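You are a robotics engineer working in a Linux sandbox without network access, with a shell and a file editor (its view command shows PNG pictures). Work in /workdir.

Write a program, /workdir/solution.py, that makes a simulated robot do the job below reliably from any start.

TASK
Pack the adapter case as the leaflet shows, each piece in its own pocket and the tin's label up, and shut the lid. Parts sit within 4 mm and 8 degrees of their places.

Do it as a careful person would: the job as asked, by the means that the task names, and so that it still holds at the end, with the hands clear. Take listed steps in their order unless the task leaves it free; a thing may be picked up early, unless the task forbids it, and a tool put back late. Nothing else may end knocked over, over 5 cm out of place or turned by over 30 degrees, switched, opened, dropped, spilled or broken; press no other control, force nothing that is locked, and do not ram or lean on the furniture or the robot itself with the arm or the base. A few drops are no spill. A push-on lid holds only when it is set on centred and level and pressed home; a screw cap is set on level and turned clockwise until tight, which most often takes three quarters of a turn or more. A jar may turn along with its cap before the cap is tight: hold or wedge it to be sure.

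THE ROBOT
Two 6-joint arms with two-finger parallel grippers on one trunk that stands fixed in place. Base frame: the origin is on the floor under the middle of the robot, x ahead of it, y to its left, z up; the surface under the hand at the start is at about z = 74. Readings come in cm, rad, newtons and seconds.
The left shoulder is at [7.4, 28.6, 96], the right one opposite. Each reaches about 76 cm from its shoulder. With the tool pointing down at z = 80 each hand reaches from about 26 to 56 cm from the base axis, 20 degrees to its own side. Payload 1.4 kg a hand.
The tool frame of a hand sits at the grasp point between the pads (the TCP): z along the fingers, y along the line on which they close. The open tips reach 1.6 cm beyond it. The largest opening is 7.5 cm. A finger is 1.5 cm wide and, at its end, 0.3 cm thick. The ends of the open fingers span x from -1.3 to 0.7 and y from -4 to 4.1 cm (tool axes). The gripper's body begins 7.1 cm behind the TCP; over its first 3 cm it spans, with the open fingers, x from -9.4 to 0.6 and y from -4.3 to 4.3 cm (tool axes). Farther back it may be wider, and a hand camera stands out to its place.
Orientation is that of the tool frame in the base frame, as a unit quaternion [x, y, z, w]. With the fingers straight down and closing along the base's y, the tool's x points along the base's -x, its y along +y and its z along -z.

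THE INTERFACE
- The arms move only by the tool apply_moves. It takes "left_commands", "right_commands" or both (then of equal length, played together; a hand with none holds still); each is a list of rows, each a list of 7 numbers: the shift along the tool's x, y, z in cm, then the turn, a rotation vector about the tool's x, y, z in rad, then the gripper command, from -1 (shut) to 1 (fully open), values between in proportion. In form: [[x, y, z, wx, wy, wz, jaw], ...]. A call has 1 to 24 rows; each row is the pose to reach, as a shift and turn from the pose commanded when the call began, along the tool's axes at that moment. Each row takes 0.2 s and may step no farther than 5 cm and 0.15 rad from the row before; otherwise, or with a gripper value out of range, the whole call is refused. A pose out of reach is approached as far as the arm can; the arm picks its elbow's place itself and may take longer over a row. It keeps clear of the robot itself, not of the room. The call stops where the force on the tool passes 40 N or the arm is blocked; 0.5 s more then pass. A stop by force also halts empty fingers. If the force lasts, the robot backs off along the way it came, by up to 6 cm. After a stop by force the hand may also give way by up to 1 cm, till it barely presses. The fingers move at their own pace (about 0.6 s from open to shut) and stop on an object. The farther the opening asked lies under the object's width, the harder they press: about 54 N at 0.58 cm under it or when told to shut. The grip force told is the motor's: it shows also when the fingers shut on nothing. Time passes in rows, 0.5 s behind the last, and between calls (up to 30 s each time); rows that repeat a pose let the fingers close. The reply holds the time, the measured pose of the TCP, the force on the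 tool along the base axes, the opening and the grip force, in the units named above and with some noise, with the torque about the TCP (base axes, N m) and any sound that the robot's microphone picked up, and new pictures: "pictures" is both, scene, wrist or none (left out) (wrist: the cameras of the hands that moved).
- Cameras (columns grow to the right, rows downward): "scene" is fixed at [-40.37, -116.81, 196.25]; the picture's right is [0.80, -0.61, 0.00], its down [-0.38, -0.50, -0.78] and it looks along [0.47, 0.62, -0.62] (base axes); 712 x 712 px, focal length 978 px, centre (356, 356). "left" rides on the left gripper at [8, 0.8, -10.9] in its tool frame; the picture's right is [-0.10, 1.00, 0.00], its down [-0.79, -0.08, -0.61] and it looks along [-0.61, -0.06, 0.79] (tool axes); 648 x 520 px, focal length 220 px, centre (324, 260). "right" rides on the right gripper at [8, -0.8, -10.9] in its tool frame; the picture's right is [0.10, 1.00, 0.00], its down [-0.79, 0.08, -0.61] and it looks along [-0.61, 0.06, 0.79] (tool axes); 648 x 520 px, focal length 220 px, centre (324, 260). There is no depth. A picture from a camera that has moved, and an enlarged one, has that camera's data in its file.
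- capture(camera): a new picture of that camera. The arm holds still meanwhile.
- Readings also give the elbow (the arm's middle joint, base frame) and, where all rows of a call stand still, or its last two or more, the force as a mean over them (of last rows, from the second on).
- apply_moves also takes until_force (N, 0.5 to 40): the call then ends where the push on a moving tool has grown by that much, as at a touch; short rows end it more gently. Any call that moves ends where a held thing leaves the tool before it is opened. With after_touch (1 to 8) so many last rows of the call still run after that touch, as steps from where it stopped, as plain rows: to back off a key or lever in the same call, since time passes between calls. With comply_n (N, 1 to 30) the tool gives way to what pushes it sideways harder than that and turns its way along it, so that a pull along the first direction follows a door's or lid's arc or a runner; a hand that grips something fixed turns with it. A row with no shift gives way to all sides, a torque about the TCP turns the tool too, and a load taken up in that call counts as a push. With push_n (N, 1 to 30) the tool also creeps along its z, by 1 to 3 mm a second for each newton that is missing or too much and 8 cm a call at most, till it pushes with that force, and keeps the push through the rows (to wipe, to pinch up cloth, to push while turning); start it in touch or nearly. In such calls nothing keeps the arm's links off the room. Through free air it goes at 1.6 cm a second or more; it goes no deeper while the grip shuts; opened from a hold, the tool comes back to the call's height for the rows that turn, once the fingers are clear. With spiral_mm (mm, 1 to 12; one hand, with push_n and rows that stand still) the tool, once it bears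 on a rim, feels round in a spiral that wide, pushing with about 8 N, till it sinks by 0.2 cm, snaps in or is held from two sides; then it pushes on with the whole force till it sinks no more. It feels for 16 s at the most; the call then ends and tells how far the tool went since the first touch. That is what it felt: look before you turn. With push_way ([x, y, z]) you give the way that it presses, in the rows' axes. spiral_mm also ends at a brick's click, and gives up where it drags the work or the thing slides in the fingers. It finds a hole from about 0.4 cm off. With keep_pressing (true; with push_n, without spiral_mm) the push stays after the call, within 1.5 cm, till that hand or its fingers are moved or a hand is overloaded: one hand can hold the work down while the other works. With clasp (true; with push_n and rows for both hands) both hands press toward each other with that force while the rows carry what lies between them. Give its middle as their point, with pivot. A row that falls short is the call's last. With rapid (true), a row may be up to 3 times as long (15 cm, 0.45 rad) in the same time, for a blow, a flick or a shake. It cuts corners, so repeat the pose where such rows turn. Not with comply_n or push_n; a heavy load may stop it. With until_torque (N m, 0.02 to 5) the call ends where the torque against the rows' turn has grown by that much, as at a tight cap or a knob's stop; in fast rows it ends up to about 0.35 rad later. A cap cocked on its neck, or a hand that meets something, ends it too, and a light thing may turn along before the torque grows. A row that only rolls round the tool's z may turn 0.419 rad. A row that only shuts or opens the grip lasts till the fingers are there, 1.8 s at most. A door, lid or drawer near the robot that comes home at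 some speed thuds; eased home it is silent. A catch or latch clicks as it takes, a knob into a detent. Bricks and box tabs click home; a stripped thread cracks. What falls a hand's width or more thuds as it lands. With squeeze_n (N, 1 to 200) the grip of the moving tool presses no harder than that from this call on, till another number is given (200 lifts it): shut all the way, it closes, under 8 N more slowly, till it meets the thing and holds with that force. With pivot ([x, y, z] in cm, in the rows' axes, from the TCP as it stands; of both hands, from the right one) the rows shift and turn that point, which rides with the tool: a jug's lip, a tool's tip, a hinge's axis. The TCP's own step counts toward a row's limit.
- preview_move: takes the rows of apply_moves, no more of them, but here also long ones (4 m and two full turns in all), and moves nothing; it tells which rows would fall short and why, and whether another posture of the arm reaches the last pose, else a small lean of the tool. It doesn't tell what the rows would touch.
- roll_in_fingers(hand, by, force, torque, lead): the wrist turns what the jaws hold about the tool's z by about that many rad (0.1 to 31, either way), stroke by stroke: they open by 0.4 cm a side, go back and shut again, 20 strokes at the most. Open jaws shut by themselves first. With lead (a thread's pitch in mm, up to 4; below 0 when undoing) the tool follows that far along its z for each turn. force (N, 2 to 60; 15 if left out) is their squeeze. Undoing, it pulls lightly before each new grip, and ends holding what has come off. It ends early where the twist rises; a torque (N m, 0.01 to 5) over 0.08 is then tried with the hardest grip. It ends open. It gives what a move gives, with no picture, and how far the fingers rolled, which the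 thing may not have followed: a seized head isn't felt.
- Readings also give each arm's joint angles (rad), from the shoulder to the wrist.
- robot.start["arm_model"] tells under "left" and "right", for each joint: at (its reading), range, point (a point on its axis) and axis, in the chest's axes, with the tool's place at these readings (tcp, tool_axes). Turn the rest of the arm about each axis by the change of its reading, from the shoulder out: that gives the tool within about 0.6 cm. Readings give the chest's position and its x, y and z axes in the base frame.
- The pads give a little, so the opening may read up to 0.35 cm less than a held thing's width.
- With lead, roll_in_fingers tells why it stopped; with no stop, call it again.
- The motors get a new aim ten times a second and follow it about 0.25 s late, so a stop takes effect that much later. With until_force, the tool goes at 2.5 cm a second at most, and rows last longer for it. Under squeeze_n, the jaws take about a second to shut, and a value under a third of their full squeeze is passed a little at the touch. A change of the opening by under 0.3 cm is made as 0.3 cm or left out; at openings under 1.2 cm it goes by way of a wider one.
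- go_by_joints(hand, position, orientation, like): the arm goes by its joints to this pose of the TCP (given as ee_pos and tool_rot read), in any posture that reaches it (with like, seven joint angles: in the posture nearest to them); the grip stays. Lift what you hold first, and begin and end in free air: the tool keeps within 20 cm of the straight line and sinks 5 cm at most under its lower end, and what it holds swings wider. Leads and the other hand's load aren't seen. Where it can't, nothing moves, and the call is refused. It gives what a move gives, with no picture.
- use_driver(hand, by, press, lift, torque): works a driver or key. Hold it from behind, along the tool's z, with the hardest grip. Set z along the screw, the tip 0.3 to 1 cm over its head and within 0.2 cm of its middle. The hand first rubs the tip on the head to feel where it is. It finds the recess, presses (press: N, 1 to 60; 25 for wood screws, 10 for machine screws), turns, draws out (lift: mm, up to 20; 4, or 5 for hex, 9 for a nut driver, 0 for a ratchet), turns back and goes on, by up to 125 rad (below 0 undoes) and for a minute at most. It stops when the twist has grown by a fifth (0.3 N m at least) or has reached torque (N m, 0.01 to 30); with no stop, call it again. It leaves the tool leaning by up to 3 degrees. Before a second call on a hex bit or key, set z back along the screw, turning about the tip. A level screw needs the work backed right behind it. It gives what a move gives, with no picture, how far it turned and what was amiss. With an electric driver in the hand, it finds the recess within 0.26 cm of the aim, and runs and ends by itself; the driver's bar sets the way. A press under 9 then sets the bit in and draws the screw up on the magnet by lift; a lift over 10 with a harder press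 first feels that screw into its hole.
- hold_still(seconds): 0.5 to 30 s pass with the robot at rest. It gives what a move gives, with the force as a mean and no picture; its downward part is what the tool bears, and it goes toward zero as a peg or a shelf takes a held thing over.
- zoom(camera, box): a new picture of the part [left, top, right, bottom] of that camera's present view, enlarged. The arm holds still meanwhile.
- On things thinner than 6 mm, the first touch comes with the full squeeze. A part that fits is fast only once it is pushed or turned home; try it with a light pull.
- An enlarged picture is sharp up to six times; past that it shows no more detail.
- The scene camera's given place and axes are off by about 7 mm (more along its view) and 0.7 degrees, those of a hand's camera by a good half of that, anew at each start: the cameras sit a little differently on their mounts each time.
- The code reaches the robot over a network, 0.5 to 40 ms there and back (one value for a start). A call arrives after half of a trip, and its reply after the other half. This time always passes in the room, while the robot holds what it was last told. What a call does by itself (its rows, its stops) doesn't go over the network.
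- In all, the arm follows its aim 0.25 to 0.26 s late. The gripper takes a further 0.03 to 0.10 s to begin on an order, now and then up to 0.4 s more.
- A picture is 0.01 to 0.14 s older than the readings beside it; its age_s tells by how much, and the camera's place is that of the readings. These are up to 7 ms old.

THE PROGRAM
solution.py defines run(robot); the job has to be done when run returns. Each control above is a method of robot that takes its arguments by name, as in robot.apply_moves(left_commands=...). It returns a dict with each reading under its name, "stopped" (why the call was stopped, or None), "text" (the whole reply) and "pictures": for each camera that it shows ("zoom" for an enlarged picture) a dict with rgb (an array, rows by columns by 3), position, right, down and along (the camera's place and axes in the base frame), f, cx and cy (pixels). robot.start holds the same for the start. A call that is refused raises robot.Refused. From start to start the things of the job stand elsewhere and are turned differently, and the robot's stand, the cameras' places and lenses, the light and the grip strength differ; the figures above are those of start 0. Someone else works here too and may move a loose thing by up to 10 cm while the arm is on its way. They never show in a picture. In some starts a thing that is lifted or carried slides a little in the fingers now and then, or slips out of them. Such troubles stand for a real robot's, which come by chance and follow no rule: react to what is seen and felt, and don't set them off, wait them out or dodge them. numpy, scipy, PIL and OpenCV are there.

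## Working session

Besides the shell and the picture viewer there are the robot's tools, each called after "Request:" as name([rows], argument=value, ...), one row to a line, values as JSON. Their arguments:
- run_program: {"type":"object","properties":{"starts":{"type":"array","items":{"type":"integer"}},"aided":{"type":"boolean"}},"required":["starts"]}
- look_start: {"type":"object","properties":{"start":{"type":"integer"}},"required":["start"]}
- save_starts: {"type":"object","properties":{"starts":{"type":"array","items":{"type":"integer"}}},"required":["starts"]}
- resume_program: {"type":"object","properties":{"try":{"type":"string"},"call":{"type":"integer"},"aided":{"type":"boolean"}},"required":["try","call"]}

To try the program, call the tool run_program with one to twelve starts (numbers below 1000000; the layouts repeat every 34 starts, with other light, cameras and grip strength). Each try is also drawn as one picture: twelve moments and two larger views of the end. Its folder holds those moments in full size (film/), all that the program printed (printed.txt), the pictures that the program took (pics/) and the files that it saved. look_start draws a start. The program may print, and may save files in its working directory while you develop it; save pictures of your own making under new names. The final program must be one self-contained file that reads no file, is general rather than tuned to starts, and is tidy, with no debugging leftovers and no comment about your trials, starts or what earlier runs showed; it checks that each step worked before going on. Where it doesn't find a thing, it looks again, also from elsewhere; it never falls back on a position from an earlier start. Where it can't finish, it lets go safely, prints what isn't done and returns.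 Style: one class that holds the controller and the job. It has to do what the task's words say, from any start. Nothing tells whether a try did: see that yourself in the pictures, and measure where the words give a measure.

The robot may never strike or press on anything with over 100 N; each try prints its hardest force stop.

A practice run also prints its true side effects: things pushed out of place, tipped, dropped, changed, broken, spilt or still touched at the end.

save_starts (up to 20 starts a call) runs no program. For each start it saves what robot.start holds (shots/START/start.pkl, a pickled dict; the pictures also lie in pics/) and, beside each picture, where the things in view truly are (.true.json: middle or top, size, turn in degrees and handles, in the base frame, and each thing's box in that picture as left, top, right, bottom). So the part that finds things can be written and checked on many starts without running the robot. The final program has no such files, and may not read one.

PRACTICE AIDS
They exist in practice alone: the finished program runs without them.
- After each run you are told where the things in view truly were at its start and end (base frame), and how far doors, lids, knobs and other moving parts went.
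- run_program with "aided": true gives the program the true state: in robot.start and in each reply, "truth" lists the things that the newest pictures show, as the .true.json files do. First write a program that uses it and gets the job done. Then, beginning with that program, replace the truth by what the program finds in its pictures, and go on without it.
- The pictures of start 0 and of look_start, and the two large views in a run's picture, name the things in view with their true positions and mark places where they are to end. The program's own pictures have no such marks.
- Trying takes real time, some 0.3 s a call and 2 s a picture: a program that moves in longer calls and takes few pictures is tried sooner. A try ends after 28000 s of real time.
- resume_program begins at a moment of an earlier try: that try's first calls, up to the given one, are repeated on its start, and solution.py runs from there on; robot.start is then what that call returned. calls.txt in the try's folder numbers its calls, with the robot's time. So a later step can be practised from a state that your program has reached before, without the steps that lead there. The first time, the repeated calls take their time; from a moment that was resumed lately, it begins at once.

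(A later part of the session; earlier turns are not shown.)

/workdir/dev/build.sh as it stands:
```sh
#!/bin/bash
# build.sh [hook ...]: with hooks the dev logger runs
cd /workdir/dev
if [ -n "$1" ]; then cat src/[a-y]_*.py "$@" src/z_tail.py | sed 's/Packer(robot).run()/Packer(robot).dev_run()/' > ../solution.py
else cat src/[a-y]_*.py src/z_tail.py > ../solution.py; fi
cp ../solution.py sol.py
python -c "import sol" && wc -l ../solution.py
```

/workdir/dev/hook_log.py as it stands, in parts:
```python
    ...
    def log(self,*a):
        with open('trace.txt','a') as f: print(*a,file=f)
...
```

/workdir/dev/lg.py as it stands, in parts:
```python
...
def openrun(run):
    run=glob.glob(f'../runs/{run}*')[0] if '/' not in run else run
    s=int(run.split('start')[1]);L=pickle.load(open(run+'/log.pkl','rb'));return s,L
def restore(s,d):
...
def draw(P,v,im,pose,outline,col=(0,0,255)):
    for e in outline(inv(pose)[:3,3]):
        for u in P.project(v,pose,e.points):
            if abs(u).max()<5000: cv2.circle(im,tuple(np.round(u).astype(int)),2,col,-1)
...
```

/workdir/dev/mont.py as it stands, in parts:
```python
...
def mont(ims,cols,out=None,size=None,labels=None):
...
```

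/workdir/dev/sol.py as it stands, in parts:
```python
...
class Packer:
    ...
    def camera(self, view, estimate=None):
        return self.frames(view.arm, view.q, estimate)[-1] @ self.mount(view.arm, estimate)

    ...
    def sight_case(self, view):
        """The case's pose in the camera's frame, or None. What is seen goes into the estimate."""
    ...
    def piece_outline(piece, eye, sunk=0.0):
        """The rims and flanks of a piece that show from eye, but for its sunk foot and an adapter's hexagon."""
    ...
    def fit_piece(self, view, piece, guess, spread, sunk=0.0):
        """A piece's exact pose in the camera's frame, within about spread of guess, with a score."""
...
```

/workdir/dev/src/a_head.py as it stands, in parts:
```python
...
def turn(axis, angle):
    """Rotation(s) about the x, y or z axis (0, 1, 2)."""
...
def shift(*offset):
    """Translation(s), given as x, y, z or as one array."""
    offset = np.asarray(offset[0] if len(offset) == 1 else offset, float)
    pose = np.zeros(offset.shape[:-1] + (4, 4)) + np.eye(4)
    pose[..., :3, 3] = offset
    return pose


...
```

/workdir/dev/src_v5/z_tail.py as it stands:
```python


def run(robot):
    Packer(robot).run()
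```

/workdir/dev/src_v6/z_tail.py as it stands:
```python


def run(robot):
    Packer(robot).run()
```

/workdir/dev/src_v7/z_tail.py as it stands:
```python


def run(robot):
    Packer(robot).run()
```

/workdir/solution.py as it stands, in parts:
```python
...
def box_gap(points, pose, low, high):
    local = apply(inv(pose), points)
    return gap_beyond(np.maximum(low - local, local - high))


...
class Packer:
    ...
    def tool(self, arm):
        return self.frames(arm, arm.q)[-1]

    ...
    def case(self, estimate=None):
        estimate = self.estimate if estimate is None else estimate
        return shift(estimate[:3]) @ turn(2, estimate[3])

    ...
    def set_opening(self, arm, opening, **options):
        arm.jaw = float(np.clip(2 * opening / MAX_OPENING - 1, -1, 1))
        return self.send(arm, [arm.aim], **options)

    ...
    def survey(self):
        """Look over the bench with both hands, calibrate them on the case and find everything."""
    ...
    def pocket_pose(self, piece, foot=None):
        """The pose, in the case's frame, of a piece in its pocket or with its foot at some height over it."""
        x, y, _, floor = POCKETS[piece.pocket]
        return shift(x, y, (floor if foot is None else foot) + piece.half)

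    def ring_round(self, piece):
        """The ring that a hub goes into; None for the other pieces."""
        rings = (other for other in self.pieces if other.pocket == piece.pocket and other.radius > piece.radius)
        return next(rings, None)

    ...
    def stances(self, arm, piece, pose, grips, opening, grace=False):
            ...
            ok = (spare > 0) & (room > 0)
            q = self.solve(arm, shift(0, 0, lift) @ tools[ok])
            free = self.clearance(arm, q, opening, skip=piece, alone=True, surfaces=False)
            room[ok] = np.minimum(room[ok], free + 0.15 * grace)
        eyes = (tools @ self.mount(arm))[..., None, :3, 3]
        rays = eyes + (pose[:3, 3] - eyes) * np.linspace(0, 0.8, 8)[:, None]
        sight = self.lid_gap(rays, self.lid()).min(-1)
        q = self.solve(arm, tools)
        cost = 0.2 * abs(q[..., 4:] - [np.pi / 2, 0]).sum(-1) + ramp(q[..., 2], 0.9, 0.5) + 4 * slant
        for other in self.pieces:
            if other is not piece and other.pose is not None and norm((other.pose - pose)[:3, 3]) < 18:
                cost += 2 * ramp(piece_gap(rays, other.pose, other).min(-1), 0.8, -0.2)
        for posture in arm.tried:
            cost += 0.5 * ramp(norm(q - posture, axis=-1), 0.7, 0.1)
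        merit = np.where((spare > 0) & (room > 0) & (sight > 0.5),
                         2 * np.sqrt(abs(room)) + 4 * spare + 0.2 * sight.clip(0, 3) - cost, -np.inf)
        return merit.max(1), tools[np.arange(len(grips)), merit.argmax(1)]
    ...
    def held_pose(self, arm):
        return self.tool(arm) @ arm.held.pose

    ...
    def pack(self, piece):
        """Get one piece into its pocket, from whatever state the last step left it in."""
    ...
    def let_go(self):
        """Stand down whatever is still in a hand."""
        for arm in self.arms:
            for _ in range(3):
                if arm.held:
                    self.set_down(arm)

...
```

```bash
cd /workdir/dev; cat > hook_drop2.py <<'E'

    def do_job(self):
        rng=np.random.default_rng(int(abs(self.robot.start['left_ee_pos'][0])*100+abs(self.robot.start['right_ee_pos'][1])*1000))
        self.survey()
        send=type(self).send;todo={p.name:(rng.random()<(0.8 if 'hub' in p.name or 'tin' in p.name else 0.45),rng.random()<0.2) for p in self.pieces};me=self
        def dropping(who,arm,poses,**k):
            if not arm.held or len(poses)<3 or not todo[arm.held.piece.name][0]: return send(who,arm,poses,**k)
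            p=arm.held.piece;over=[i for i,t in enumerate(poses) if i>1 and box_gap((t@arm.held.pose)[None,:3,3],me.case(),(-11,-7,0),(11,7,30))[0]<0]
            if todo[p.name][1]: over=[min(4,len(poses)-1)]
            elif not over or rng.random()<0.45: return send(who,arm,poses,**k)
            i=int(rng.choice(over));todo[p.name]=(False,False)
            if not send(who,arm,poses[:i]): return False
            hp=(inv(me.case())@me.held_pose(arm))[:3,3];me.log('DROPPED',p.name,(hp-me.pocket_pose(p)[:3,3]).round(1))
            p.last_seen,arm.held=me.tool(arm)[:3,3],None
            me.set_opening(arm,2*p.radius+0.6);me.robot.hold_still(seconds=0.6);me.set_opening(arm,0)
            return False
        type(self).send=dropping
        for p in self.pieces:
            ring=self.ring_round(p)
            if ring and ring.seat is None: continue
            ok=self.pack(p);self.log('PACKED' if ok else 'FAILED',p.name)
            if not ok: self.let_go()
        return False
E
./build.sh hook_log.py hook_drop2.py; sed -i 's/+ 4 \* slant/+ 4 * slant * (1 if abs(pose[2, 2]) > 0.5 else -1)/' ../solution.py; grep -n "4 \* slant" ../solution.py
```

```text
1846 ../solution.py
1212:        cost = 0.2 * abs(q[..., 4:] - [np.pi / 2, 0]).sum(-1) + ramp(q[..., 2], 0.9, 0.5) + 4 * slant * (1 if abs(pose[2, 2]) > 0.5 else -1)
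```

Request:
run_program(starts=[13,17,18,3,21,22], aided=true)

```text
start 13: the program ran to its end; ended at 3742 s after 1756 calls; force stops 0; side effects: ac hub small on the floor; picture: runs/038_start13/film.png
truly, at the start (base frame, cm): adapter case middle [42.6, 6.2, 75.3], turned -178.0 degrees; large pilot ring middle [47.6, 38.7, 75.1], turned 83.0 degrees; large drive hub middle [39.3, 35.2, 76.1], turned -115.0 degrees; small pilot ring middle [26.3, 24.4, 75.1], turned 111.0 degrees; small drive hub middle [59.1, 26.1, 75.9], turned -62.0 degrees; red injector sleeve middle [37.2, 21.6, 75.6], turned -52.0 degrees; yellow injector sleeve middle [43.5, -13.2, 75.6], turned -110.0 degrees; purple injector sleeve middle [54.4, -20.5, 75.6], turned 48.0 degrees; blue injector sleeve middle [23.9, -6.8, 75.6], turned 162.0 degrees; brass adapter middle [31.7, -28.7, 76.1], turned 170.0 degrees; brass adapter middle [42.4, -25.3, 76.1], turned 96.0 degrees; seal tin middle [27.6, 35.0, 75.3], turned 71.0 degrees; adapter case lid middle [43.0, -6.0, 83.3], turned to 105.0 degrees (shut 0.0, open 105.0)
truly, at the end (base frame, cm): adapter case middle [42.7, 6.1, 75.3], turned -178.0 degrees; large pilot ring middle [49.7, 3.4, 76.1], turned -48.0 degrees; large drive hub middle [36.8, 4.2, 78.4], turned 20.0 degrees; small pilot ring middle [49.4, 10.1, 76.1], turned 68.0 degrees; red injector sleeve middle [44.0, 2.5, 76.4], turned -41.0 degrees; blue injector sleeve middle [33.7, 1.8, 77.1], turned 133.0 degrees; brass adapter middle [42.1, 5.2, 77.1], turned -99.0 degrees; brass adapter middle [43.9, 9.7, 76.9], turned 142.0 degrees; seal tin middle [42.0, 19.6, 75.3], turned 89.0 degrees; o-ring carton middle [36.5, -54.5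, 74.8], turned -96.0 degrees; nozzle carton middle [45.5, -54.5, 74.9], turned -82.0 degrees; brown mailer left inner wall middle [33.0, -66.9, 74.1], turned to -0.0 degrees (shut 90.0, open 0.0); brown mailer left wall top middle [33.0, -70.0, 74.1], turned to -0.0 degrees (shut 90.0, open 0.0); yellow square plug middle [24.0, 72.3, 74.8], turned 180.0 degrees; blue square plug middle [29.0, 72.3, 74.8], turned 180.0 degrees; red square plug middle [34.0, 72.3, 74.8], turned 180.0 degrees
truly, parts that move: adapter case lid turns from 0 (shut) to 105 (open) degrees: 105 at the start, 105 to 105 on the way, 105 at the end; brown mailer left inner wall turns from 90 (shut) to 0 (open) degrees: -0 at the start, -0 to -0 on the way, -0 at the end; brown mailer left wall top turns from 90 (shut) to 0 (open) degrees: -0 at the start, -0 to -0 on the way, -0 at the end; brown mailer left lid wing turns from 90 (shut) to 0 (open) degrees: 0 at the start, 0 to 0 on the way, 0 at the end
Not done: large hub not packed, small hub not packed, purple sleeve not packed, blue sleeve not packed, second adapter not packed, tin not packed, lid not shut

start 17: the program ran to its end; ended at 1965 s after 925 calls; force stops 0; side effects: none; picture: runs/038_start17/film.png
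truly, at the start (base frame, cm): adapter case middle [36.0, 3.8, 75.3], turned 125.0 degrees; large pilot ring middle [53.5, 42.2, 75.1], turned 23.0 degrees; large drive hub middle [28.6, 33.3, 76.1], turned -74.0 degrees; small pilot ring middle [49.8, 30.1, 75.1], turned -4.0 degrees; small drive hub middle [42.9, 37.6, 75.9], turned -59.0 degrees; red injector sleeve middle [53.0, -3.7, 75.6], turned 78.0 degrees; yellow injector sleeve middle [44.0, -24.3, 75.6], turned -90.0 degrees; purple injector sleeve middle [45.7, -15.1, 75.6], turned -5.0 degrees; blue injector sleeve middle [56.7, -11.0, 75.6], turned 96.0 degrees; brass adapter middle [40.2, -21.1, 76.1], turned 94.0 degrees; brass adapter middle [34.9, -18.0, 76.1], turned -155.0 degrees; seal tin middle [34.8, 24.4, 75.3], turned 136.0 degrees; adapter case lid middle [26.1, -3.2, 83.3], turned to 105.0 degrees (shut 0.0, open 105.0); leaflet middle [71.9, -20.5, 87.3], turned -96.0 degrees; o-ring carton middle [36.5, -54.5, 74.8], turned -96.0 degrees; nozzle carton middle [45.5, -54.5, 74.9], turned -82.0 degrees
truly, at the end (base frame, cm): adapter case middle [36.1, 3.8, 75.3], turned 125.0 degrees; large pilot ring middle [37.6, -3.5, 76.1], turned -101.0 degrees; large drive hub middle [37.6, -3.4, 77.1], turned -76.0 degrees; small pilot ring middle [43.0, 0.5, 76.1], turned -13.0 degrees; small drive hub middle [43.6, 0.8, 78.4], turned -90.0 degrees; yellow injector sleeve middle [32.0, 3.2, 76.4], turned -4.0 degrees; purple injector sleeve middle [30.1, 6.1, 76.4], turned 75.0 degrees; blue injector sleeve middle [28.0, 9.0, 76.4], turned 161.0 degrees; brass adapter middle [39.8, 4.7, 76.9], turned 129.0 degrees; brass adapter middle [38.0, 7.4, 76.9], turned -21.0 degrees; seal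 tin middle [34.5, 11.7, 76.3], turned 79.0 degrees; o-ring carton middle [36.5, -54.5, 74.8], turned -96.0 degrees; nozzle carton middle [45.5, -54.5, 74.9], turned -82.0 degrees; brown mailer left inner wall middle [33.0, -66.9, 74.1], turned to -0.0 degrees (shut 90.0, open 0.0); blue square plug middle [29.0, 72.3, 74.8], turned 180.0 degrees; yellow square plug middle [24.0, 72.3, 74.8], turned 180.0 degrees
truly, parts that move: adapter case lid turns from 0 (shut) to 105 (open) degrees: 105 at the start, 105 to 105 on the way, 105 at the end; brown mailer left inner wall turns from 90 (shut) to 0 (open) degrees: -0 at the start, -0 to -0 on the way, -0 at the end; brown mailer left wall top turns from 90 (shut) to 0 (open) degrees: -0 at the start, -0 to -0 on the way, -0 at the end; brown mailer left outer wall turns from 90 (shut) to 0 (open) degrees: -0 at the start, -0 to -0 on the way, -0 at the end; brown mailer left lid wing turns from 90 (shut) to 0 (open) degrees: 0 at the start, 0 to 0 on the way, 0 at the end
Not done: small hub not packed, lid not shut

start 18: the program ran to its end; ended at 1579 s after 808 calls; force stops 0; side effects: none; picture: runs/038_start18/film.png
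truly, at the start (base frame, cm): adapter case middle [39.1, 4.5, 75.3], turned -80.0 degrees; large pilot ring middle [35.7, 33.9, 75.1], turned 63.0 degrees; large drive hub middle [24.8, 19.6, 76.1], turned 61.0 degrees; small pilot ring middle [20.1, 5.9, 75.1], turned 3.0 degrees; small drive hub middle [47.8, 30.2, 75.9], turned 159.0 degrees; red injector sleeve middle [39.4, -14.0, 75.6], turned -5.0 degrees; yellow injector sleeve middle [25.5, -13.8, 75.6], turned -136.0 degrees; purple injector sleeve middle [38.0, -39.6, 75.6], turned -130.0 degrees; blue injector sleeve middle [33.8, -14.9, 75.6], turned -112.0 degrees; brass adapter middle [25.7, -7.4, 76.1], turned -113.0 degrees; brass adapter middle [19.8, -24.3, 76.1], turned 152.0 degrees; seal tin middle [26.6, 34.5, 75.3], turned -117.0 degrees; adapter case lid middle [51.1, 6.6, 83.3], turned to 105.0 degrees (shut 0.0, open 105.0); leaflet middle [66.4, -20.8, 87.3], turned -84.0 degrees
truly, at the end (base frame, cm): adapter case middle [39.1, 4.5, 75.3], turned -80.0 degrees; large pilot ring middle [41.0, 11.7, 76.1], turned -53.0 degrees; large drive hub middle [41.4, 11.7, 78.5], turned 35.0 degrees; small pilot ring middle [34.3, 10.6, 76.1], turned -76.0 degrees; small drive hub middle [34.2, 10.7, 76.9], turned 116.0 degrees; red injector sleeve middle [42.4, 6.3, 76.4], turned 58.0 degrees; yellow injector sleeve middle [43.0, 3.2, 76.4], turned -149.0 degrees; purple injector sleeve middle [43.6, -0.1, 76.4], turned -175.0 degrees; blue injector sleeve middle [44.2, -3.7, 76.4], turned -133.0 degrees; brass adapter middle [35.9, 2.1, 76.9], turned -137.0 degrees; brass adapter middle [35.2, 5.2, 76.9], turned 144.0 degrees; seal tin middle [36.9, -3.4, 76.3], turned 29.0 degrees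; o-ring carton middle [31.5, -59.5, 74.8], turned -96.0 degrees; nozzle carton middle [40.5, -59.5, 74.9], turned -82.0 degrees; blue square plug middle [24.0, 67.3, 74.8], turned 180.0 degrees; yellow square plug middle [19.0, 67.3, 74.8], turned 180.0 degrees
truly, parts that move: adapter case lid turns from 0 (shut) to 105 (open) degrees: 105 at the start, 105 to 105 on the way, 105 at the end; brown mailer left inner wall turns from 90 (shut) to 0 (open) degrees: -0 at the start, -0 to -0 on the way, -0 at the end
Not done: large hub not packed, lid not shut

start 3: the program ran to its end; ended at 1031 s after 511 calls; force stops 0; side effects: none; picture: runs/038_start3/film.png
truly, at the start (base frame, cm): adapter case middle [38.9, 10.5, 75.3], turned -101.0 degrees; large pilot ring middle [43.7, 45.3, 75.1], turned 156.0 degrees; large drive hub middle [41.8, 32.3, 76.1], turned 60.0 degrees; small pilot ring middle [59.2, 29.7, 75.1], turned -110.0 degrees; small drive hub middle [28.1, 26.6, 75.9], turned -83.0 degrees; red injector sleeve middle [22.2, 8.4, 75.6], turned 88.0 degrees; yellow injector sleeve middle [40.7, -9.2, 75.6], turned -65.0 degrees; purple injector sleeve middle [49.1, -22.8, 75.6], turned -177.0 degrees; blue injector sleeve middle [25.1, -15.8, 75.6], turned -30.0 degrees; brass adapter middle [41.1, -27.9, 76.1], turned -154.0 degrees; brass adapter middle [39.7, -18.1, 76.1], turned -85.0 degrees; seal tin middle [26.0, -7.3, 75.3], turned 63.0 degrees; adapter case lid middle [50.9, 8.2, 83.3], turned to 105.0 degrees (shut 0.0, open 105.0); leaflet middle [72.3, -11.9, 87.3], turned -77.0 degrees
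truly, at the end (base frame, cm): adapter case middle [38.9, 10.5, 75.3], turned -101.0 degrees; large pilot ring middle [43.1, 16.7, 76.1], turned 9.0 degrees; large drive hub middle [43.2, 17.2, 78.6], turned -28.0 degrees; small pilot ring middle [36.6, 17.9, 76.1], turned -130.0 degrees; small drive hub middle [36.7, 17.9, 76.9], turned -93.0 degrees; red injector sleeve middle [42.7, 11.1, 76.4], turned 18.0 degrees; yellow injector sleeve middle [42.1, 8.0, 76.4], turned -58.0 degrees; purple injector sleeve middle [41.5, 4.6, 76.4], turned -154.0 degrees; blue injector sleeve middle [40.9, 1.1, 76.4], turned -11.0 degrees; brass adapter middle [35.1, 9.4, 76.9], turned -82.0 degrees; brass adapter middle [35.7, 12.6, 76.9], turned -43.0 degrees; seal tin middle [34.2, 3.9, 76.3], turned 46.0 degrees; o-ring carton middle [36.5, -54.5, 74.8], turned -96.0 degrees; nozzle carton middle [45.5, -54.5, 74.9], turned -82.0 degrees; brown mailer left inner wall middle [33.0, -66.9, 74.1], turned to -0.0 degrees (shut 90.0, open 0.0); brown mailer left wall top middle [33.0, -70.0, 74.1], turned to -0.0 degrees (shut 90.0, open 0.0)
truly, parts that move: adapter case lid turns from 0 (shut) to 105 (open) degrees: 105 at the start, 105 to 105 on the way, 105 at the end; brown mailer left inner wall turns from 90 (shut) to 0 (open) degrees: -0 at the start, -0 to -0 on the way, -0 at the end; brown mailer left lid wing turns from 90 (shut) to 0 (open) degrees: 0 at the start, 0 to 0 on the way, 0 at the end; brown mailer left wall top turns from 90 (shut) to 0 (open) degrees: -0 at the start, -0 to -0 on the way, -0 at the end
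Not done: large hub not packed, lid not shut

start 21: the program ran to its end; ended at 1039 s after 537 calls; force stops 0; side effects: none; picture: runs/038_start21/film.png
truly, at the start (base frame, cm): adapter case middle [48.9, 13.1, 75.3], turned 161.0 degrees; large pilot ring middle [64.2, 32.2, 75.1], turned 48.0 degrees; large drive hub middle [27.2, -5.2, 76.1], turned 59.0 degrees; small pilot ring middle [27.9, 13.8, 75.1], turned 135.0 degrees; small drive hub middle [38.8, 45.7, 75.9], turned -109.0 degrees; red injector sleeve middle [36.3, -10.7, 75.6], turned 137.0 degrees; yellow injector sleeve middle [33.1, -33.5, 75.6], turned -57.0 degrees; purple injector sleeve middle [38.7, -24.7, 75.6], turned 146.0 degrees; blue injector sleeve middle [29.0, -27.8, 75.6], turned 28.0 degrees; brass adapter middle [39.6, -5.3, 76.1], turned -35.0 degrees; brass adapter middle [46.2, -13.7, 76.1], turned 134.0 degrees; seal tin middle [49.9, 33.2, 75.3], turned -63.0 degrees; adapter case lid middle [45.0, 1.6, 83.3], turned to 105.0 degrees (shut 0.0, open 105.0); leaflet middle [68.0, -23.7, 87.3], turned -99.0 degrees
truly, at the end (base frame, cm): adapter case middle [48.9, 13.1, 75.3], turned 161.0 degrees; large pilot ring middle [54.3, 8.1, 76.1], turned -4.0 degrees; large drive hub middle [54.2, 8.2, 77.1], turned 79.0 degrees; small pilot ring middle [56.5, 14.5, 76.1], turned -168.0 degrees; small drive hub middle [56.4, 14.5, 76.9], turned -150.0 degrees; red injector sleeve middle [48.9, 9.3, 76.4], turned -174.0 degrees; yellow injector sleeve middle [46.0, 10.3, 76.4], turned -38.0 degrees; purple injector sleeve middle [42.8, 11.4, 76.4], turned 180.0 degrees; blue injector sleeve middle [39.4, 12.5, 76.4], turned 70.0 degrees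; brass adapter middle [49.2, 16.9, 77.5], turned -34.0 degrees; brass adapter middle [51.4, 16.1, 76.9], turned 168.0 degrees; seal tin middle [43.0, 18.7, 76.3], turned -105.0 degrees; o-ring carton middle [31.5, -54.5, 74.8], turned -96.0 degrees; nozzle carton middle [40.5, -54.5, 74.9], turned -82.0 degrees; brown mailer left inner wall middle [28.0, -66.9, 74.1], turned to -0.0 degrees (shut 90.0, open 0.0); brown mailer left wall top middle [28.0, -70.0, 74.1], turned to -0.0 degrees (shut 90.0, open 0.0)
truly, parts that move: adapter case lid turns from 0 (shut) to 105 (open) degrees: 105 at the start, 105 to 105 on the way, 105 at the end; brown mailer left inner wall turns from 90 (shut) to 0 (open) degrees: -0 at the start, -0 to -0 on the way, -0 at the end; brown mailer left wall top turns from 90 (shut) to 0 (open) degrees: -0 at the start, -0 to -0 on the way, -0 at the end
Not done: second adapter not packed, lid not shut

start 22: the program ran to its end; ended at 994 s after 573 calls; force stops 0; side effects: none; picture: runs/038_start22/film.png
truly, at the start (base frame, cm): adapter case middle [48.5, 4.1, 75.3], turned -104.0 degrees; large pilot ring middle [31.1, 26.7, 75.1], turned 90.0 degrees; large drive hub middle [29.2, 18.2, 76.1], turned 80.0 degrees; small pilot ring middle [59.0, 33.0, 75.1], turned -163.0 degrees; small drive hub middle [44.6, 38.0, 75.9], turned 14.0 degrees; red injector sleeve middle [41.8, -30.4, 75.6], turned 17.0 degrees; yellow injector sleeve middle [29.8, -4.5, 75.6], turned 163.0 degrees; purple injector sleeve middle [47.4, -12.7, 75.6], turned -143.0 degrees; blue injector sleeve middle [38.5, -12.7, 75.6], turned 68.0 degrees; brass adapter middle [36.6, -17.8, 76.1], turned 12.0 degrees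; brass adapter middle [38.7, -25.7, 76.1], turned 162.0 degrees; seal tin middle [66.6, 19.5, 75.3], turned 47.0 degrees; adapter case lid middle [60.3, 1.2, 83.3], turned to 105.0 degrees (shut 0.0, open 105.0)
truly, at the end (base frame, cm): adapter case middle [48.9, 4.4, 75.3], turned -103.0 degrees; large pilot ring middle [53.3, 10.3, 76.1], turned -21.0 degrees; large drive hub middle [53.2, 10.2, 77.1], turned -57.0 degrees; small pilot ring middle [46.8, 11.9, 76.1], turned 168.0 degrees; small drive hub middle [46.7, 11.9, 76.9], turned 23.0 degrees; red injector sleeve middle [52.7, 4.7, 76.4], turned -9.0 degrees; yellow injector sleeve middle [51.9, 1.7, 76.4], turned 179.0 degrees; purple injector sleeve middle [51.1, -1.6, 76.4], turned -96.0 degrees; blue injector sleeve middle [50.3, -5.2, 76.4], turned 80.0 degrees; brass adapter middle [44.9, 3.4, 76.9], turned -110.0 degrees; brass adapter middle [45.6, 6.5, 76.9], turned -159.0 degrees; seal tin middle [43.9, -2.1, 76.3], turned 55.0 degrees; o-ring carton middle [41.5, -59.5, 74.8], turned -96.0 degrees; yellow square plug middle [29.0, 67.3, 74.8], turned 180.0 degrees; blue square plug middle [34.0, 67.3, 74.8], turned 180.0 degrees; red square plug middle [39.0, 67.3, 74.8], turned 180.0 degrees
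truly, parts that move: adapter case lid turns from 0 (shut) to 105 (open) degrees: 105 at the start, 105 to 105 on the way, 105 at the end; brown mailer left inner wall turns from 90 (shut) to 0 (open) degrees: -0 at the start, -0 to -0 on the way, -0 at the end
Not done: lid not shut
```

```bash
cd /workdir/dev; ./build.sh; for d in ../runs/038_*; do echo "== $d"; grep "DROPPED\|FAILED\|left the tool\|TRUTH moved.*[1-9][0-9]\.[0-9]*$" $d/trace.txt | cut -c1-110 | awk '/DROPPED/{printf "\n%s",$0; next} /TRUTH/{printf " T(%s)",$NF; next} {printf " | %s",substr($0,1,30)}'; echo; done
```

```text
1744 ../solution.py
== ../runs/038_start13

DROPPED large ring [-0.3 -2.   9.2]
DROPPED large hub [-0.9 -7.7  5.1] | FAILED large hub
DROPPED small hub [ 0.3 -0.5  2.7] | FAILED small hub
DROPPED yellow sleeve [ 0.7 -0.3  5. ]
DROPPED purple sleeve [-0.1 -0.7  7.8] | FAILED purple sleeve
DROPPED blue sleeve [ 0.1 -0.2  3.4] | FAILED blue sleeve
DROPPED second adapter [ 2.4  4.1 15.6] | FAILED second adapter | FAILED tin
== ../runs/038_start17

DROPPED large ring [-0.3 -2.1  7.9]
DROPPED large hub [ 35.7 -13.5   1.1]
DROPPED small hub [-0.   0.5  3.2] | FAILED small hub
DROPPED yellow sleeve [ 0.1 -0.1  7. ]
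DROPPED blue sleeve [-33.1 -11.6   1.4]
DROPPED tin [ 0.7 -0.9  5.9]
== ../runs/038_start18

DROPPED small ring [ 0.4 -0.4  4.8]
DROPPED large hub [-0.  -0.3  4.2] | FAILED large hub
DROPPED purple sleeve [ 6.6 -8.4 21.5]
DROPPED first adapter [0.3 0.2 2.3]
DROPPED second adapter [ 0.1 -0.1  2.6]
DROPPED tin [-17.7   9.9  17.1]
== ../runs/038_start21

DROPPED large ring [-0.2 -0.2  2.1]
DROPPED large hub [-0.   0.   0.3] |    !! 282.5 apply_moves stoppe
DROPPED red sleeve [ 0.  -0.9  6.7]
DROPPED second adapter [ 0.4 -0.   1.8] | FAILED second adapter
DROPPED tin [-0.1 -0.2  4.6]
== ../runs/038_start22

DROPPED large ring [-0.8 -1.3  5.8]
DROPPED large hub [ -1.  -10.4   5. ]
DROPPED small hub [-25.2  -8.4   1.1]
DROPPED red sleeve [13.6  2.1 11.8]
DROPPED blue sleeve [ 10.3 -10.1   1.6] |    !! 822.6 apply_moves stoppe
== ../runs/038_start3

DROPPED large hub [0.3 0.  7.4] | FAILED large hub
DROPPED small hub [ 0.1 -0.1  5.3]
DROPPED yellow sleeve [ 1.3 -0.4  8.5]
DROPPED tin [-0.6 -0.3  2.4]
```

```bash
cd /workdir/runs; f(){ awk "/DROPPED $2/{p=1} p{print} /FAILED $2/{exit}" $1/trace.txt | grep -v "fit_piece\|sight_case\|seat \|held \[" | sed 's/^ *//; s/array//g; s/  */ /g' | cut -c1-100 | head -$3; }; f 038_start3 "large hub" 34; echo; f 038_start18 "large hub" 22; echo; f 038_start17 "small hub" 22; echo; f 038_start21 "second adapter" 22
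```

```text
DROPPED large hub [0.3 0. 7.4]
TRUTH moved large drive hub [43.1 16.3 84.7] [43.2 17.2 78.6] 53
engage ['left'] False 21.1s
place ['left'] False 21.1s
view 26 wide None left 168.2
view 27 inspect None left 168.2
sits_home ['large hub'] False 1.0s
view 28 wide None left 173.0
view 29 inspect None left 173.0
sits_home ['large hub'] False 0.6s
view 30 wide None left 177.5
view 31 inspect None left 177.5
sits_home ['large hub'] False 1.2s
inspect [] False 29.6s
view 32 wide large hub left 183.0
view 33 pick large hub left 183.0
sight_piece ['left', 'large hub'] ('0.42', ([43.7, 19.3, 78.9]), '-0.05') 7.3s
view 34 pick large hub left 183.0
sight_piece ['left', 'large hub'] ('0.42', ([43.7, 19.3, 78.8]), '-0.04') 7.8s
view 35 pick large hub left 183.0
pick_out ['large hub'] ('0.45', ([32.2, 5.1, 78.5]), '-0.12') 24.9s
search ['large hub'] True 34.3s
plan_pick ['large hub'] ('right', 'tilt 31', ([30.7, 5.7, 79.3])) 0.1s
view 36 pick large hub right 210.5
sight_piece ['right', 'large hub'] ('0.38', ([32.1, 4.8, 78.8]), '0.16') 4.1s
pick ['large hub'] False 35.7s
view 37 wide None right 224.2
find_case_again ['right'] True 19.2s
view 38 wide large hub right 228.3
view 39 pick large hub right 228.3
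view 40 pick large hub right 228.3
view 41 pick large hub right 228.3
sight_piece ['right', 'large hub'] ('0.44', ([13.5, 7.6, 75.6]), '-0.16') 7.0s
pick_out ['large hub'] ('0.00', False, False) 25.4s

DROPPED large hub [-0. -0.3 4.2]
TRUTH moved large drive hub [40.5 11.7 81.5] [41.5 11.8 78.5] 26
engage ['left'] False 12.7s
place ['left'] False 12.7s
view 28 wide None left 159.5
view 29 inspect None left 159.5
sits_home ['large hub'] False 1.3s
view 30 wide None left 169.2
view 31 inspect None left 169.2
sits_home ['large hub'] False 1.3s
view 32 wide None left 173.3
view 33 inspect None left 173.3
sits_home ['large hub'] False 0.8s
inspect [] False 37.3s
view 34 wide large hub left 178.6
view 35 pick large hub left 178.6
sight_piece ['left', 'large hub'] ('0.36', ([41.9, 11.6, 77.7]), '0.02') 7.0s
view 36 pick large hub left 178.6
sight_piece ['left', 'large hub'] ('0.35', ([41. , 15.9, 78.3]), '-0.03') 6.3s
view 37 pick large hub left 178.6
sight_piece ['left', 'large hub'] ('0.24', ([43.5, -2.1, 78.1]), '-0.20') 6.1s
pick_out ['large hub'] ('0.36', ([41.9, 11.6, 77.7]), '0.02') 22.8s

DROPPED small hub [-0. 0.5 3.2]
TRUTH moved small drive hub [42.6 0.3 80.2] [43.6 0.8 78.4] 40
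sight_over_pocket ['left'] None 0.0s
place ['left'] False 20.3s
view 68 wide None left 391.1
view 69 inspect None left 391.1
sits_home ['small hub'] False 1.2s
view 70 wide None left 404.2
view 71 inspect None left 404.2
sits_home ['small hub'] False 0.9s
view 72 wide None left 410.6
view 73 inspect None left 410.6
sits_home ['small hub'] False 0.9s
inspect [] False 47.4s
view 74 wide small hub right 421.4
view 75 pick small hub right 421.4
view 76 pick small hub right 421.4
sight_piece ['right', 'small hub'] ('0.28', ([27.4, 6.5, 78.3]), '-0.13') 5.3s
view 77 pick small hub right 421.4
pick_out ['small hub'] ('0.00', False, False) 20.5s
view 78 wide small hub left 442.7
view 79 pick small hub left 442.7

DROPPED second adapter [ 0.4 -0. 1.8]
sight_over_pocket ['left'] None 0.0s
place ['left'] False 27.5s
view 146 wide None left 838.3
view 147 inspect None left 838.3
sits_home ['second adapter'] False 0.9s
view 148 wide None left 843.1
view 149 inspect None left 843.1
sits_home ['second adapter'] False 0.5s
view 150 wide None left 849.0
view 151 inspect None left 849.0
sits_home ['second adapter'] False 0.5s
inspect [] False 31.4s
view 152 wide second adapter left 853.1
view 153 pick second adapter left 853.1
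sight_piece ['left', 'second adapter'] ('0.32', ([49.4, 17.1, 79.1]), '0.97') 5.9s
view 154 pick second adapter left 853.1
sight_piece ['left', 'second adapter'] ('0.31', ([49.4, 16.8, 77.9]), '0.97') 7.1s
pick_out ['second adapter'] ('0.32', ([49.4, 17.1, 79.1]), '0.97') 14.6s
view 155 wide second adapter left 865.3
view 156 pick second adapter left 865.3
sight_piece ['left', 'second adapter'] ('0.17', ([43.8, 21.4, 77.1]), '-0.10') 8.8s
```

```bash
cd /workdir/dev; grep -n "DROPPED\|TRUTH moved.*\(hub\|blue\|purple\|tin\)\|  view .* inspect" ../runs/038_start13/trace.txt | cut -c1-110 | head -44 | tail -40; cat > x4.py <<'E'
from lg import *
ims=[];lab=[]
for run,i,ks in eval(sys.argv[1]):
    s,L=openrun(run)
    for k in ks:
        P,v,_=restore(s,L[k]);p=P.pieces[i];t=time.time()
        fb=inv(P.camera(v));c=P.sight_case(v);c=fb@P.case() if c is None else c
        mouth=c@P.pocket_pose(p,P.mouth(p)-0.4*p.half)
        fits=[P.fit_piece(v,p,mouth@turn(2,a)@shift(0.2*p.radius,0,0)@turn(1,l),(0.25,0.25,0.25,0.15,0.15,1e-4),0.7*p.half) for a in np.arange(8)*np.pi/4 for l in (0.3,0.75)]
        fits.sort(key=lambda f:-f.score)
        print(run,k,p.name,[('%.2f'%f.score,(P.camera(v)@f.pose)[:3,3].round(1).tolist(),int(np.degrees(np.arccos((inv(c)@f.pose)[2,2])))) for f in fits[:3]],'%.1fs'%(time.time()-t),flush=True)
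        im=v.raw[...,::-1].copy();draw(P,v,im,fits[0].pose,lambda e:P.piece_outline(p,e,0.7*p.half));ims.append(im);lab.append(f'{s}:{k}')
mont(ims,3,sys.argv[2],(432,347),lab)
E
python x4.py "[('038_start3',2,(27,29,31)),('038_start18',2,(29,31,33))]" m0.png > a.txt & python x4.py "[('038_start17',3,(69,71,73)),('038_start21',9,(147,149,151))]" m1.png > b.txt; wait; cat a.txt b.txt; python -c "
import cv2,numpy as np
cv2.imwrite('m0.png',np.vstack([cv2.imread('m0.png'),cv2.imread('m1.png')]))"
```

```text
159:DROPPED large hub [-0.9 -7.7  5.1]
160:   TRUTH moved large drive hub [50.  11.1 82.2] [49.3 11.5 79.3] 0
1381:   TRUTH moved large drive hub [49.3 11.5 79.3] [46.2  9.  79. ] 26
1386:   TRUTH moved large drive hub [45.8  8.9 78.9] [44.9  8.9 78.8] 15
1391:DROPPED small hub [ 0.3 -0.5  2.7]
1392:   TRUTH moved small drive hub [48.8 10.5 79.6] [49.2 10.3 78.9] 17
1394:   TRUTH moved small drive hub [49.2 10.3 78.9] [48.8 10.6 79.8] 13
1396:   TRUTH moved small drive hub [48.8 10.6 79.8] [44.6  5.8 93.6] 18
1398:  view 198 inspect None left 1061.2
1405:   TRUTH moved small drive hub [44.6  5.8 93.6] [43.  11.7 93.8] 23
1406:   TRUTH moved small drive hub [43.  11.7 93.8] [43.8 17.8 93.6] 18
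1408:  view 200 inspect None left 1069.9
1414:   TRUTH moved small drive hub [43.9 17.8 93.6] [25.9 44.  97.7] 31
1416:  view 202 inspect None right 1081.5
1424:   TRUTH moved small drive hub [25.9 44.  97.7] [43.8 12.1 93.4] 18
1463:   TRUTH moved small drive hub [43.8 12.  93.4] [54.4 29.  93.6] 7
1494:   TRUTH moved small drive hub [54.4 29.  93.5] [26.3 43.8 97.4] 29
1551:   TRUTH moved small drive hub [26.3 43.8 97.4] [29.1 29.4 93.4] 6
1577:   TRUTH moved small drive hub [29.1 29.4 93.4] [26.3 43.8 97.3] 28
1592:   TRUTH moved small drive hub [26.3 43.8 97.3] [59.4 18.4 93.1] 7
1619:   TRUTH moved small drive hub [59.4 18.4 93.1] [26.3 44.2 97.4] 28
1656:   TRUTH moved small drive hub [26.3 44.2 97.4] [24.1 47.2 93.4] 15
1696:   TRUTH moved small drive hub [24.1 47.2 93.4] [25.7 43.9 97.4] 28
1700:   TRUTH moved small drive hub [25.8 43.9 97.4] [34.1 -0.4 93.1] 6
1714:   TRUTH moved small drive hub [34.1 -0.4 93.1] [48.5 20.  93.5] 9
1715:   TRUTH moved small drive hub [48.5 20.  93.5] [49.2 48.5 93.6] 5
1719:   TRUTH moved small drive hub [49.2 48.5 93.6] [26.1 44.3 97.6] 28
1728:   TRUTH moved small drive hub [26.1 44.3 97.6] [24.  -5.8 93.1] 28
1767:   TRUTH moved small drive hub [24.  -5.8 93.1] [26.  43.6 97.3] 28
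1796:   TRUTH moved small drive hub [25.9 43.7 97.3] [29.2 29.4 93.5] 6
1821:   TRUTH moved small drive hub [29.2 29.4 93.4] [26.3 43.9 97.3] 26
1836:   TRUTH moved small drive hub [26.3 43.9 97.4] [54.3 24.2 93.1] 6
1875:   TRUTH moved small drive hub [54.3 24.1 93.2] [26.3 44.3 97.2] 26
1897:   TRUTH moved small drive hub [26.3 44.3 97.2] [15.2 42.5 12.8] 21
1899:   TRUTH moved small drive hub [15.2 42.5 12.8] [36.8 34.4  1.9] 180
1912:   TRUTH moved large drive hub [44.8  8.9 78.8] [44.4  3.8 78.4] 2
1962:   TRUTH moved large drive hub [44.4  3.8 78.3] [44.3  2.7 78.9] 24
1968:   TRUTH moved large drive hub [44.3  2.7 79. ] [44.4  3.8 78.3] 0
1975:   TRUTH moved large drive hub [44.4  3.8 78.3] [44.2  3.  78.8] 20
1984:   TRUTH moved large drive hub [44.5  2.9 78.9] [45.5  1.9 79.2] 52
038_start3 27 large hub [('0.62', [44.3, 16.5, 79.0], 72), ('0.61', [43.1, 17.2, 78.4], 53), ('0.53', [43.1, 17.2, 78.4], 53)] 3.5s
038_start3 29 large hub [('0.68', [43.3, 17.2, 78.5], 53), ('0.65', [43.3, 17.2, 78.5], 53), ('0.53', [43.9, 16.5, 78.8], 52)] 3.3s
038_start3 31 large hub [('0.70', [43.2, 17.6, 78.5], 52), ('0.64', [43.2, 17.6, 78.5], 53), ('0.46', [43.1, 17.2, 79.0], 53)] 3.6s
038_start18 29 large hub [('0.63', [41.4, 11.7, 78.4], 26), ('0.63', [41.4, 11.7, 78.4], 26), ('0.63', [41.4, 11.7, 78.4], 26)] 3.5s
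038_start18 31 large hub [('0.69', [41.5, 11.8, 78.3], 26), ('0.69', [41.5, 11.8, 78.3], 26), ('0.69', [41.5, 11.8, 78.3], 26)] 4.2s
038_start18 33 large hub [('0.71', [41.5, 11.7, 78.4], 26), ('0.70', [41.5, 11.7, 78.4], 26), ('0.69', [41.5, 11.7, 78.4], 26)] 3.2s
038_start17 69 small hub [('0.64', [43.4, 0.3, 78.3], 35), ('0.64', [43.4, 0.3, 78.3], 36), ('0.63', [43.4, 0.3, 78.2], 35)] 3.2s
038_start17 71 small hub [('0.68', [43.5, 0.4, 78.3], 36), ('0.61', [43.4, 0.4, 78.3], 36), ('0.59', [43.5, 0.4, 78.3], 36)] 3.6s
038_start17 73 small hub [('0.64', [43.7, 0.5, 78.3], 36), ('0.64', [43.7, 0.5, 78.3], 36), ('0.64', [43.7, 0.5, 78.3], 36)] 4.2s
038_start21 147 second adapter [('0.50', [49.3, 17.0, 77.4], 32), ('0.48', [49.2, 17.0, 77.5], 32), ('0.35', [48.1, 17.1, 76.8], 38)] 3.2s
038_start21 149 second adapter [('0.48', [49.4, 17.0, 77.3], 31), ('0.48', [49.4, 17.0, 77.3], 31), ('0.46', [49.4, 17.0, 77.4], 31)] 3.8s
038_start21 151 second adapter [('0.53', [49.2, 16.8, 77.4], 32), ('0.38', [49.1, 16.8, 77.5], 32), ('0.33', [48.7, 17.0, 76.8], 44)] 4.2s
```

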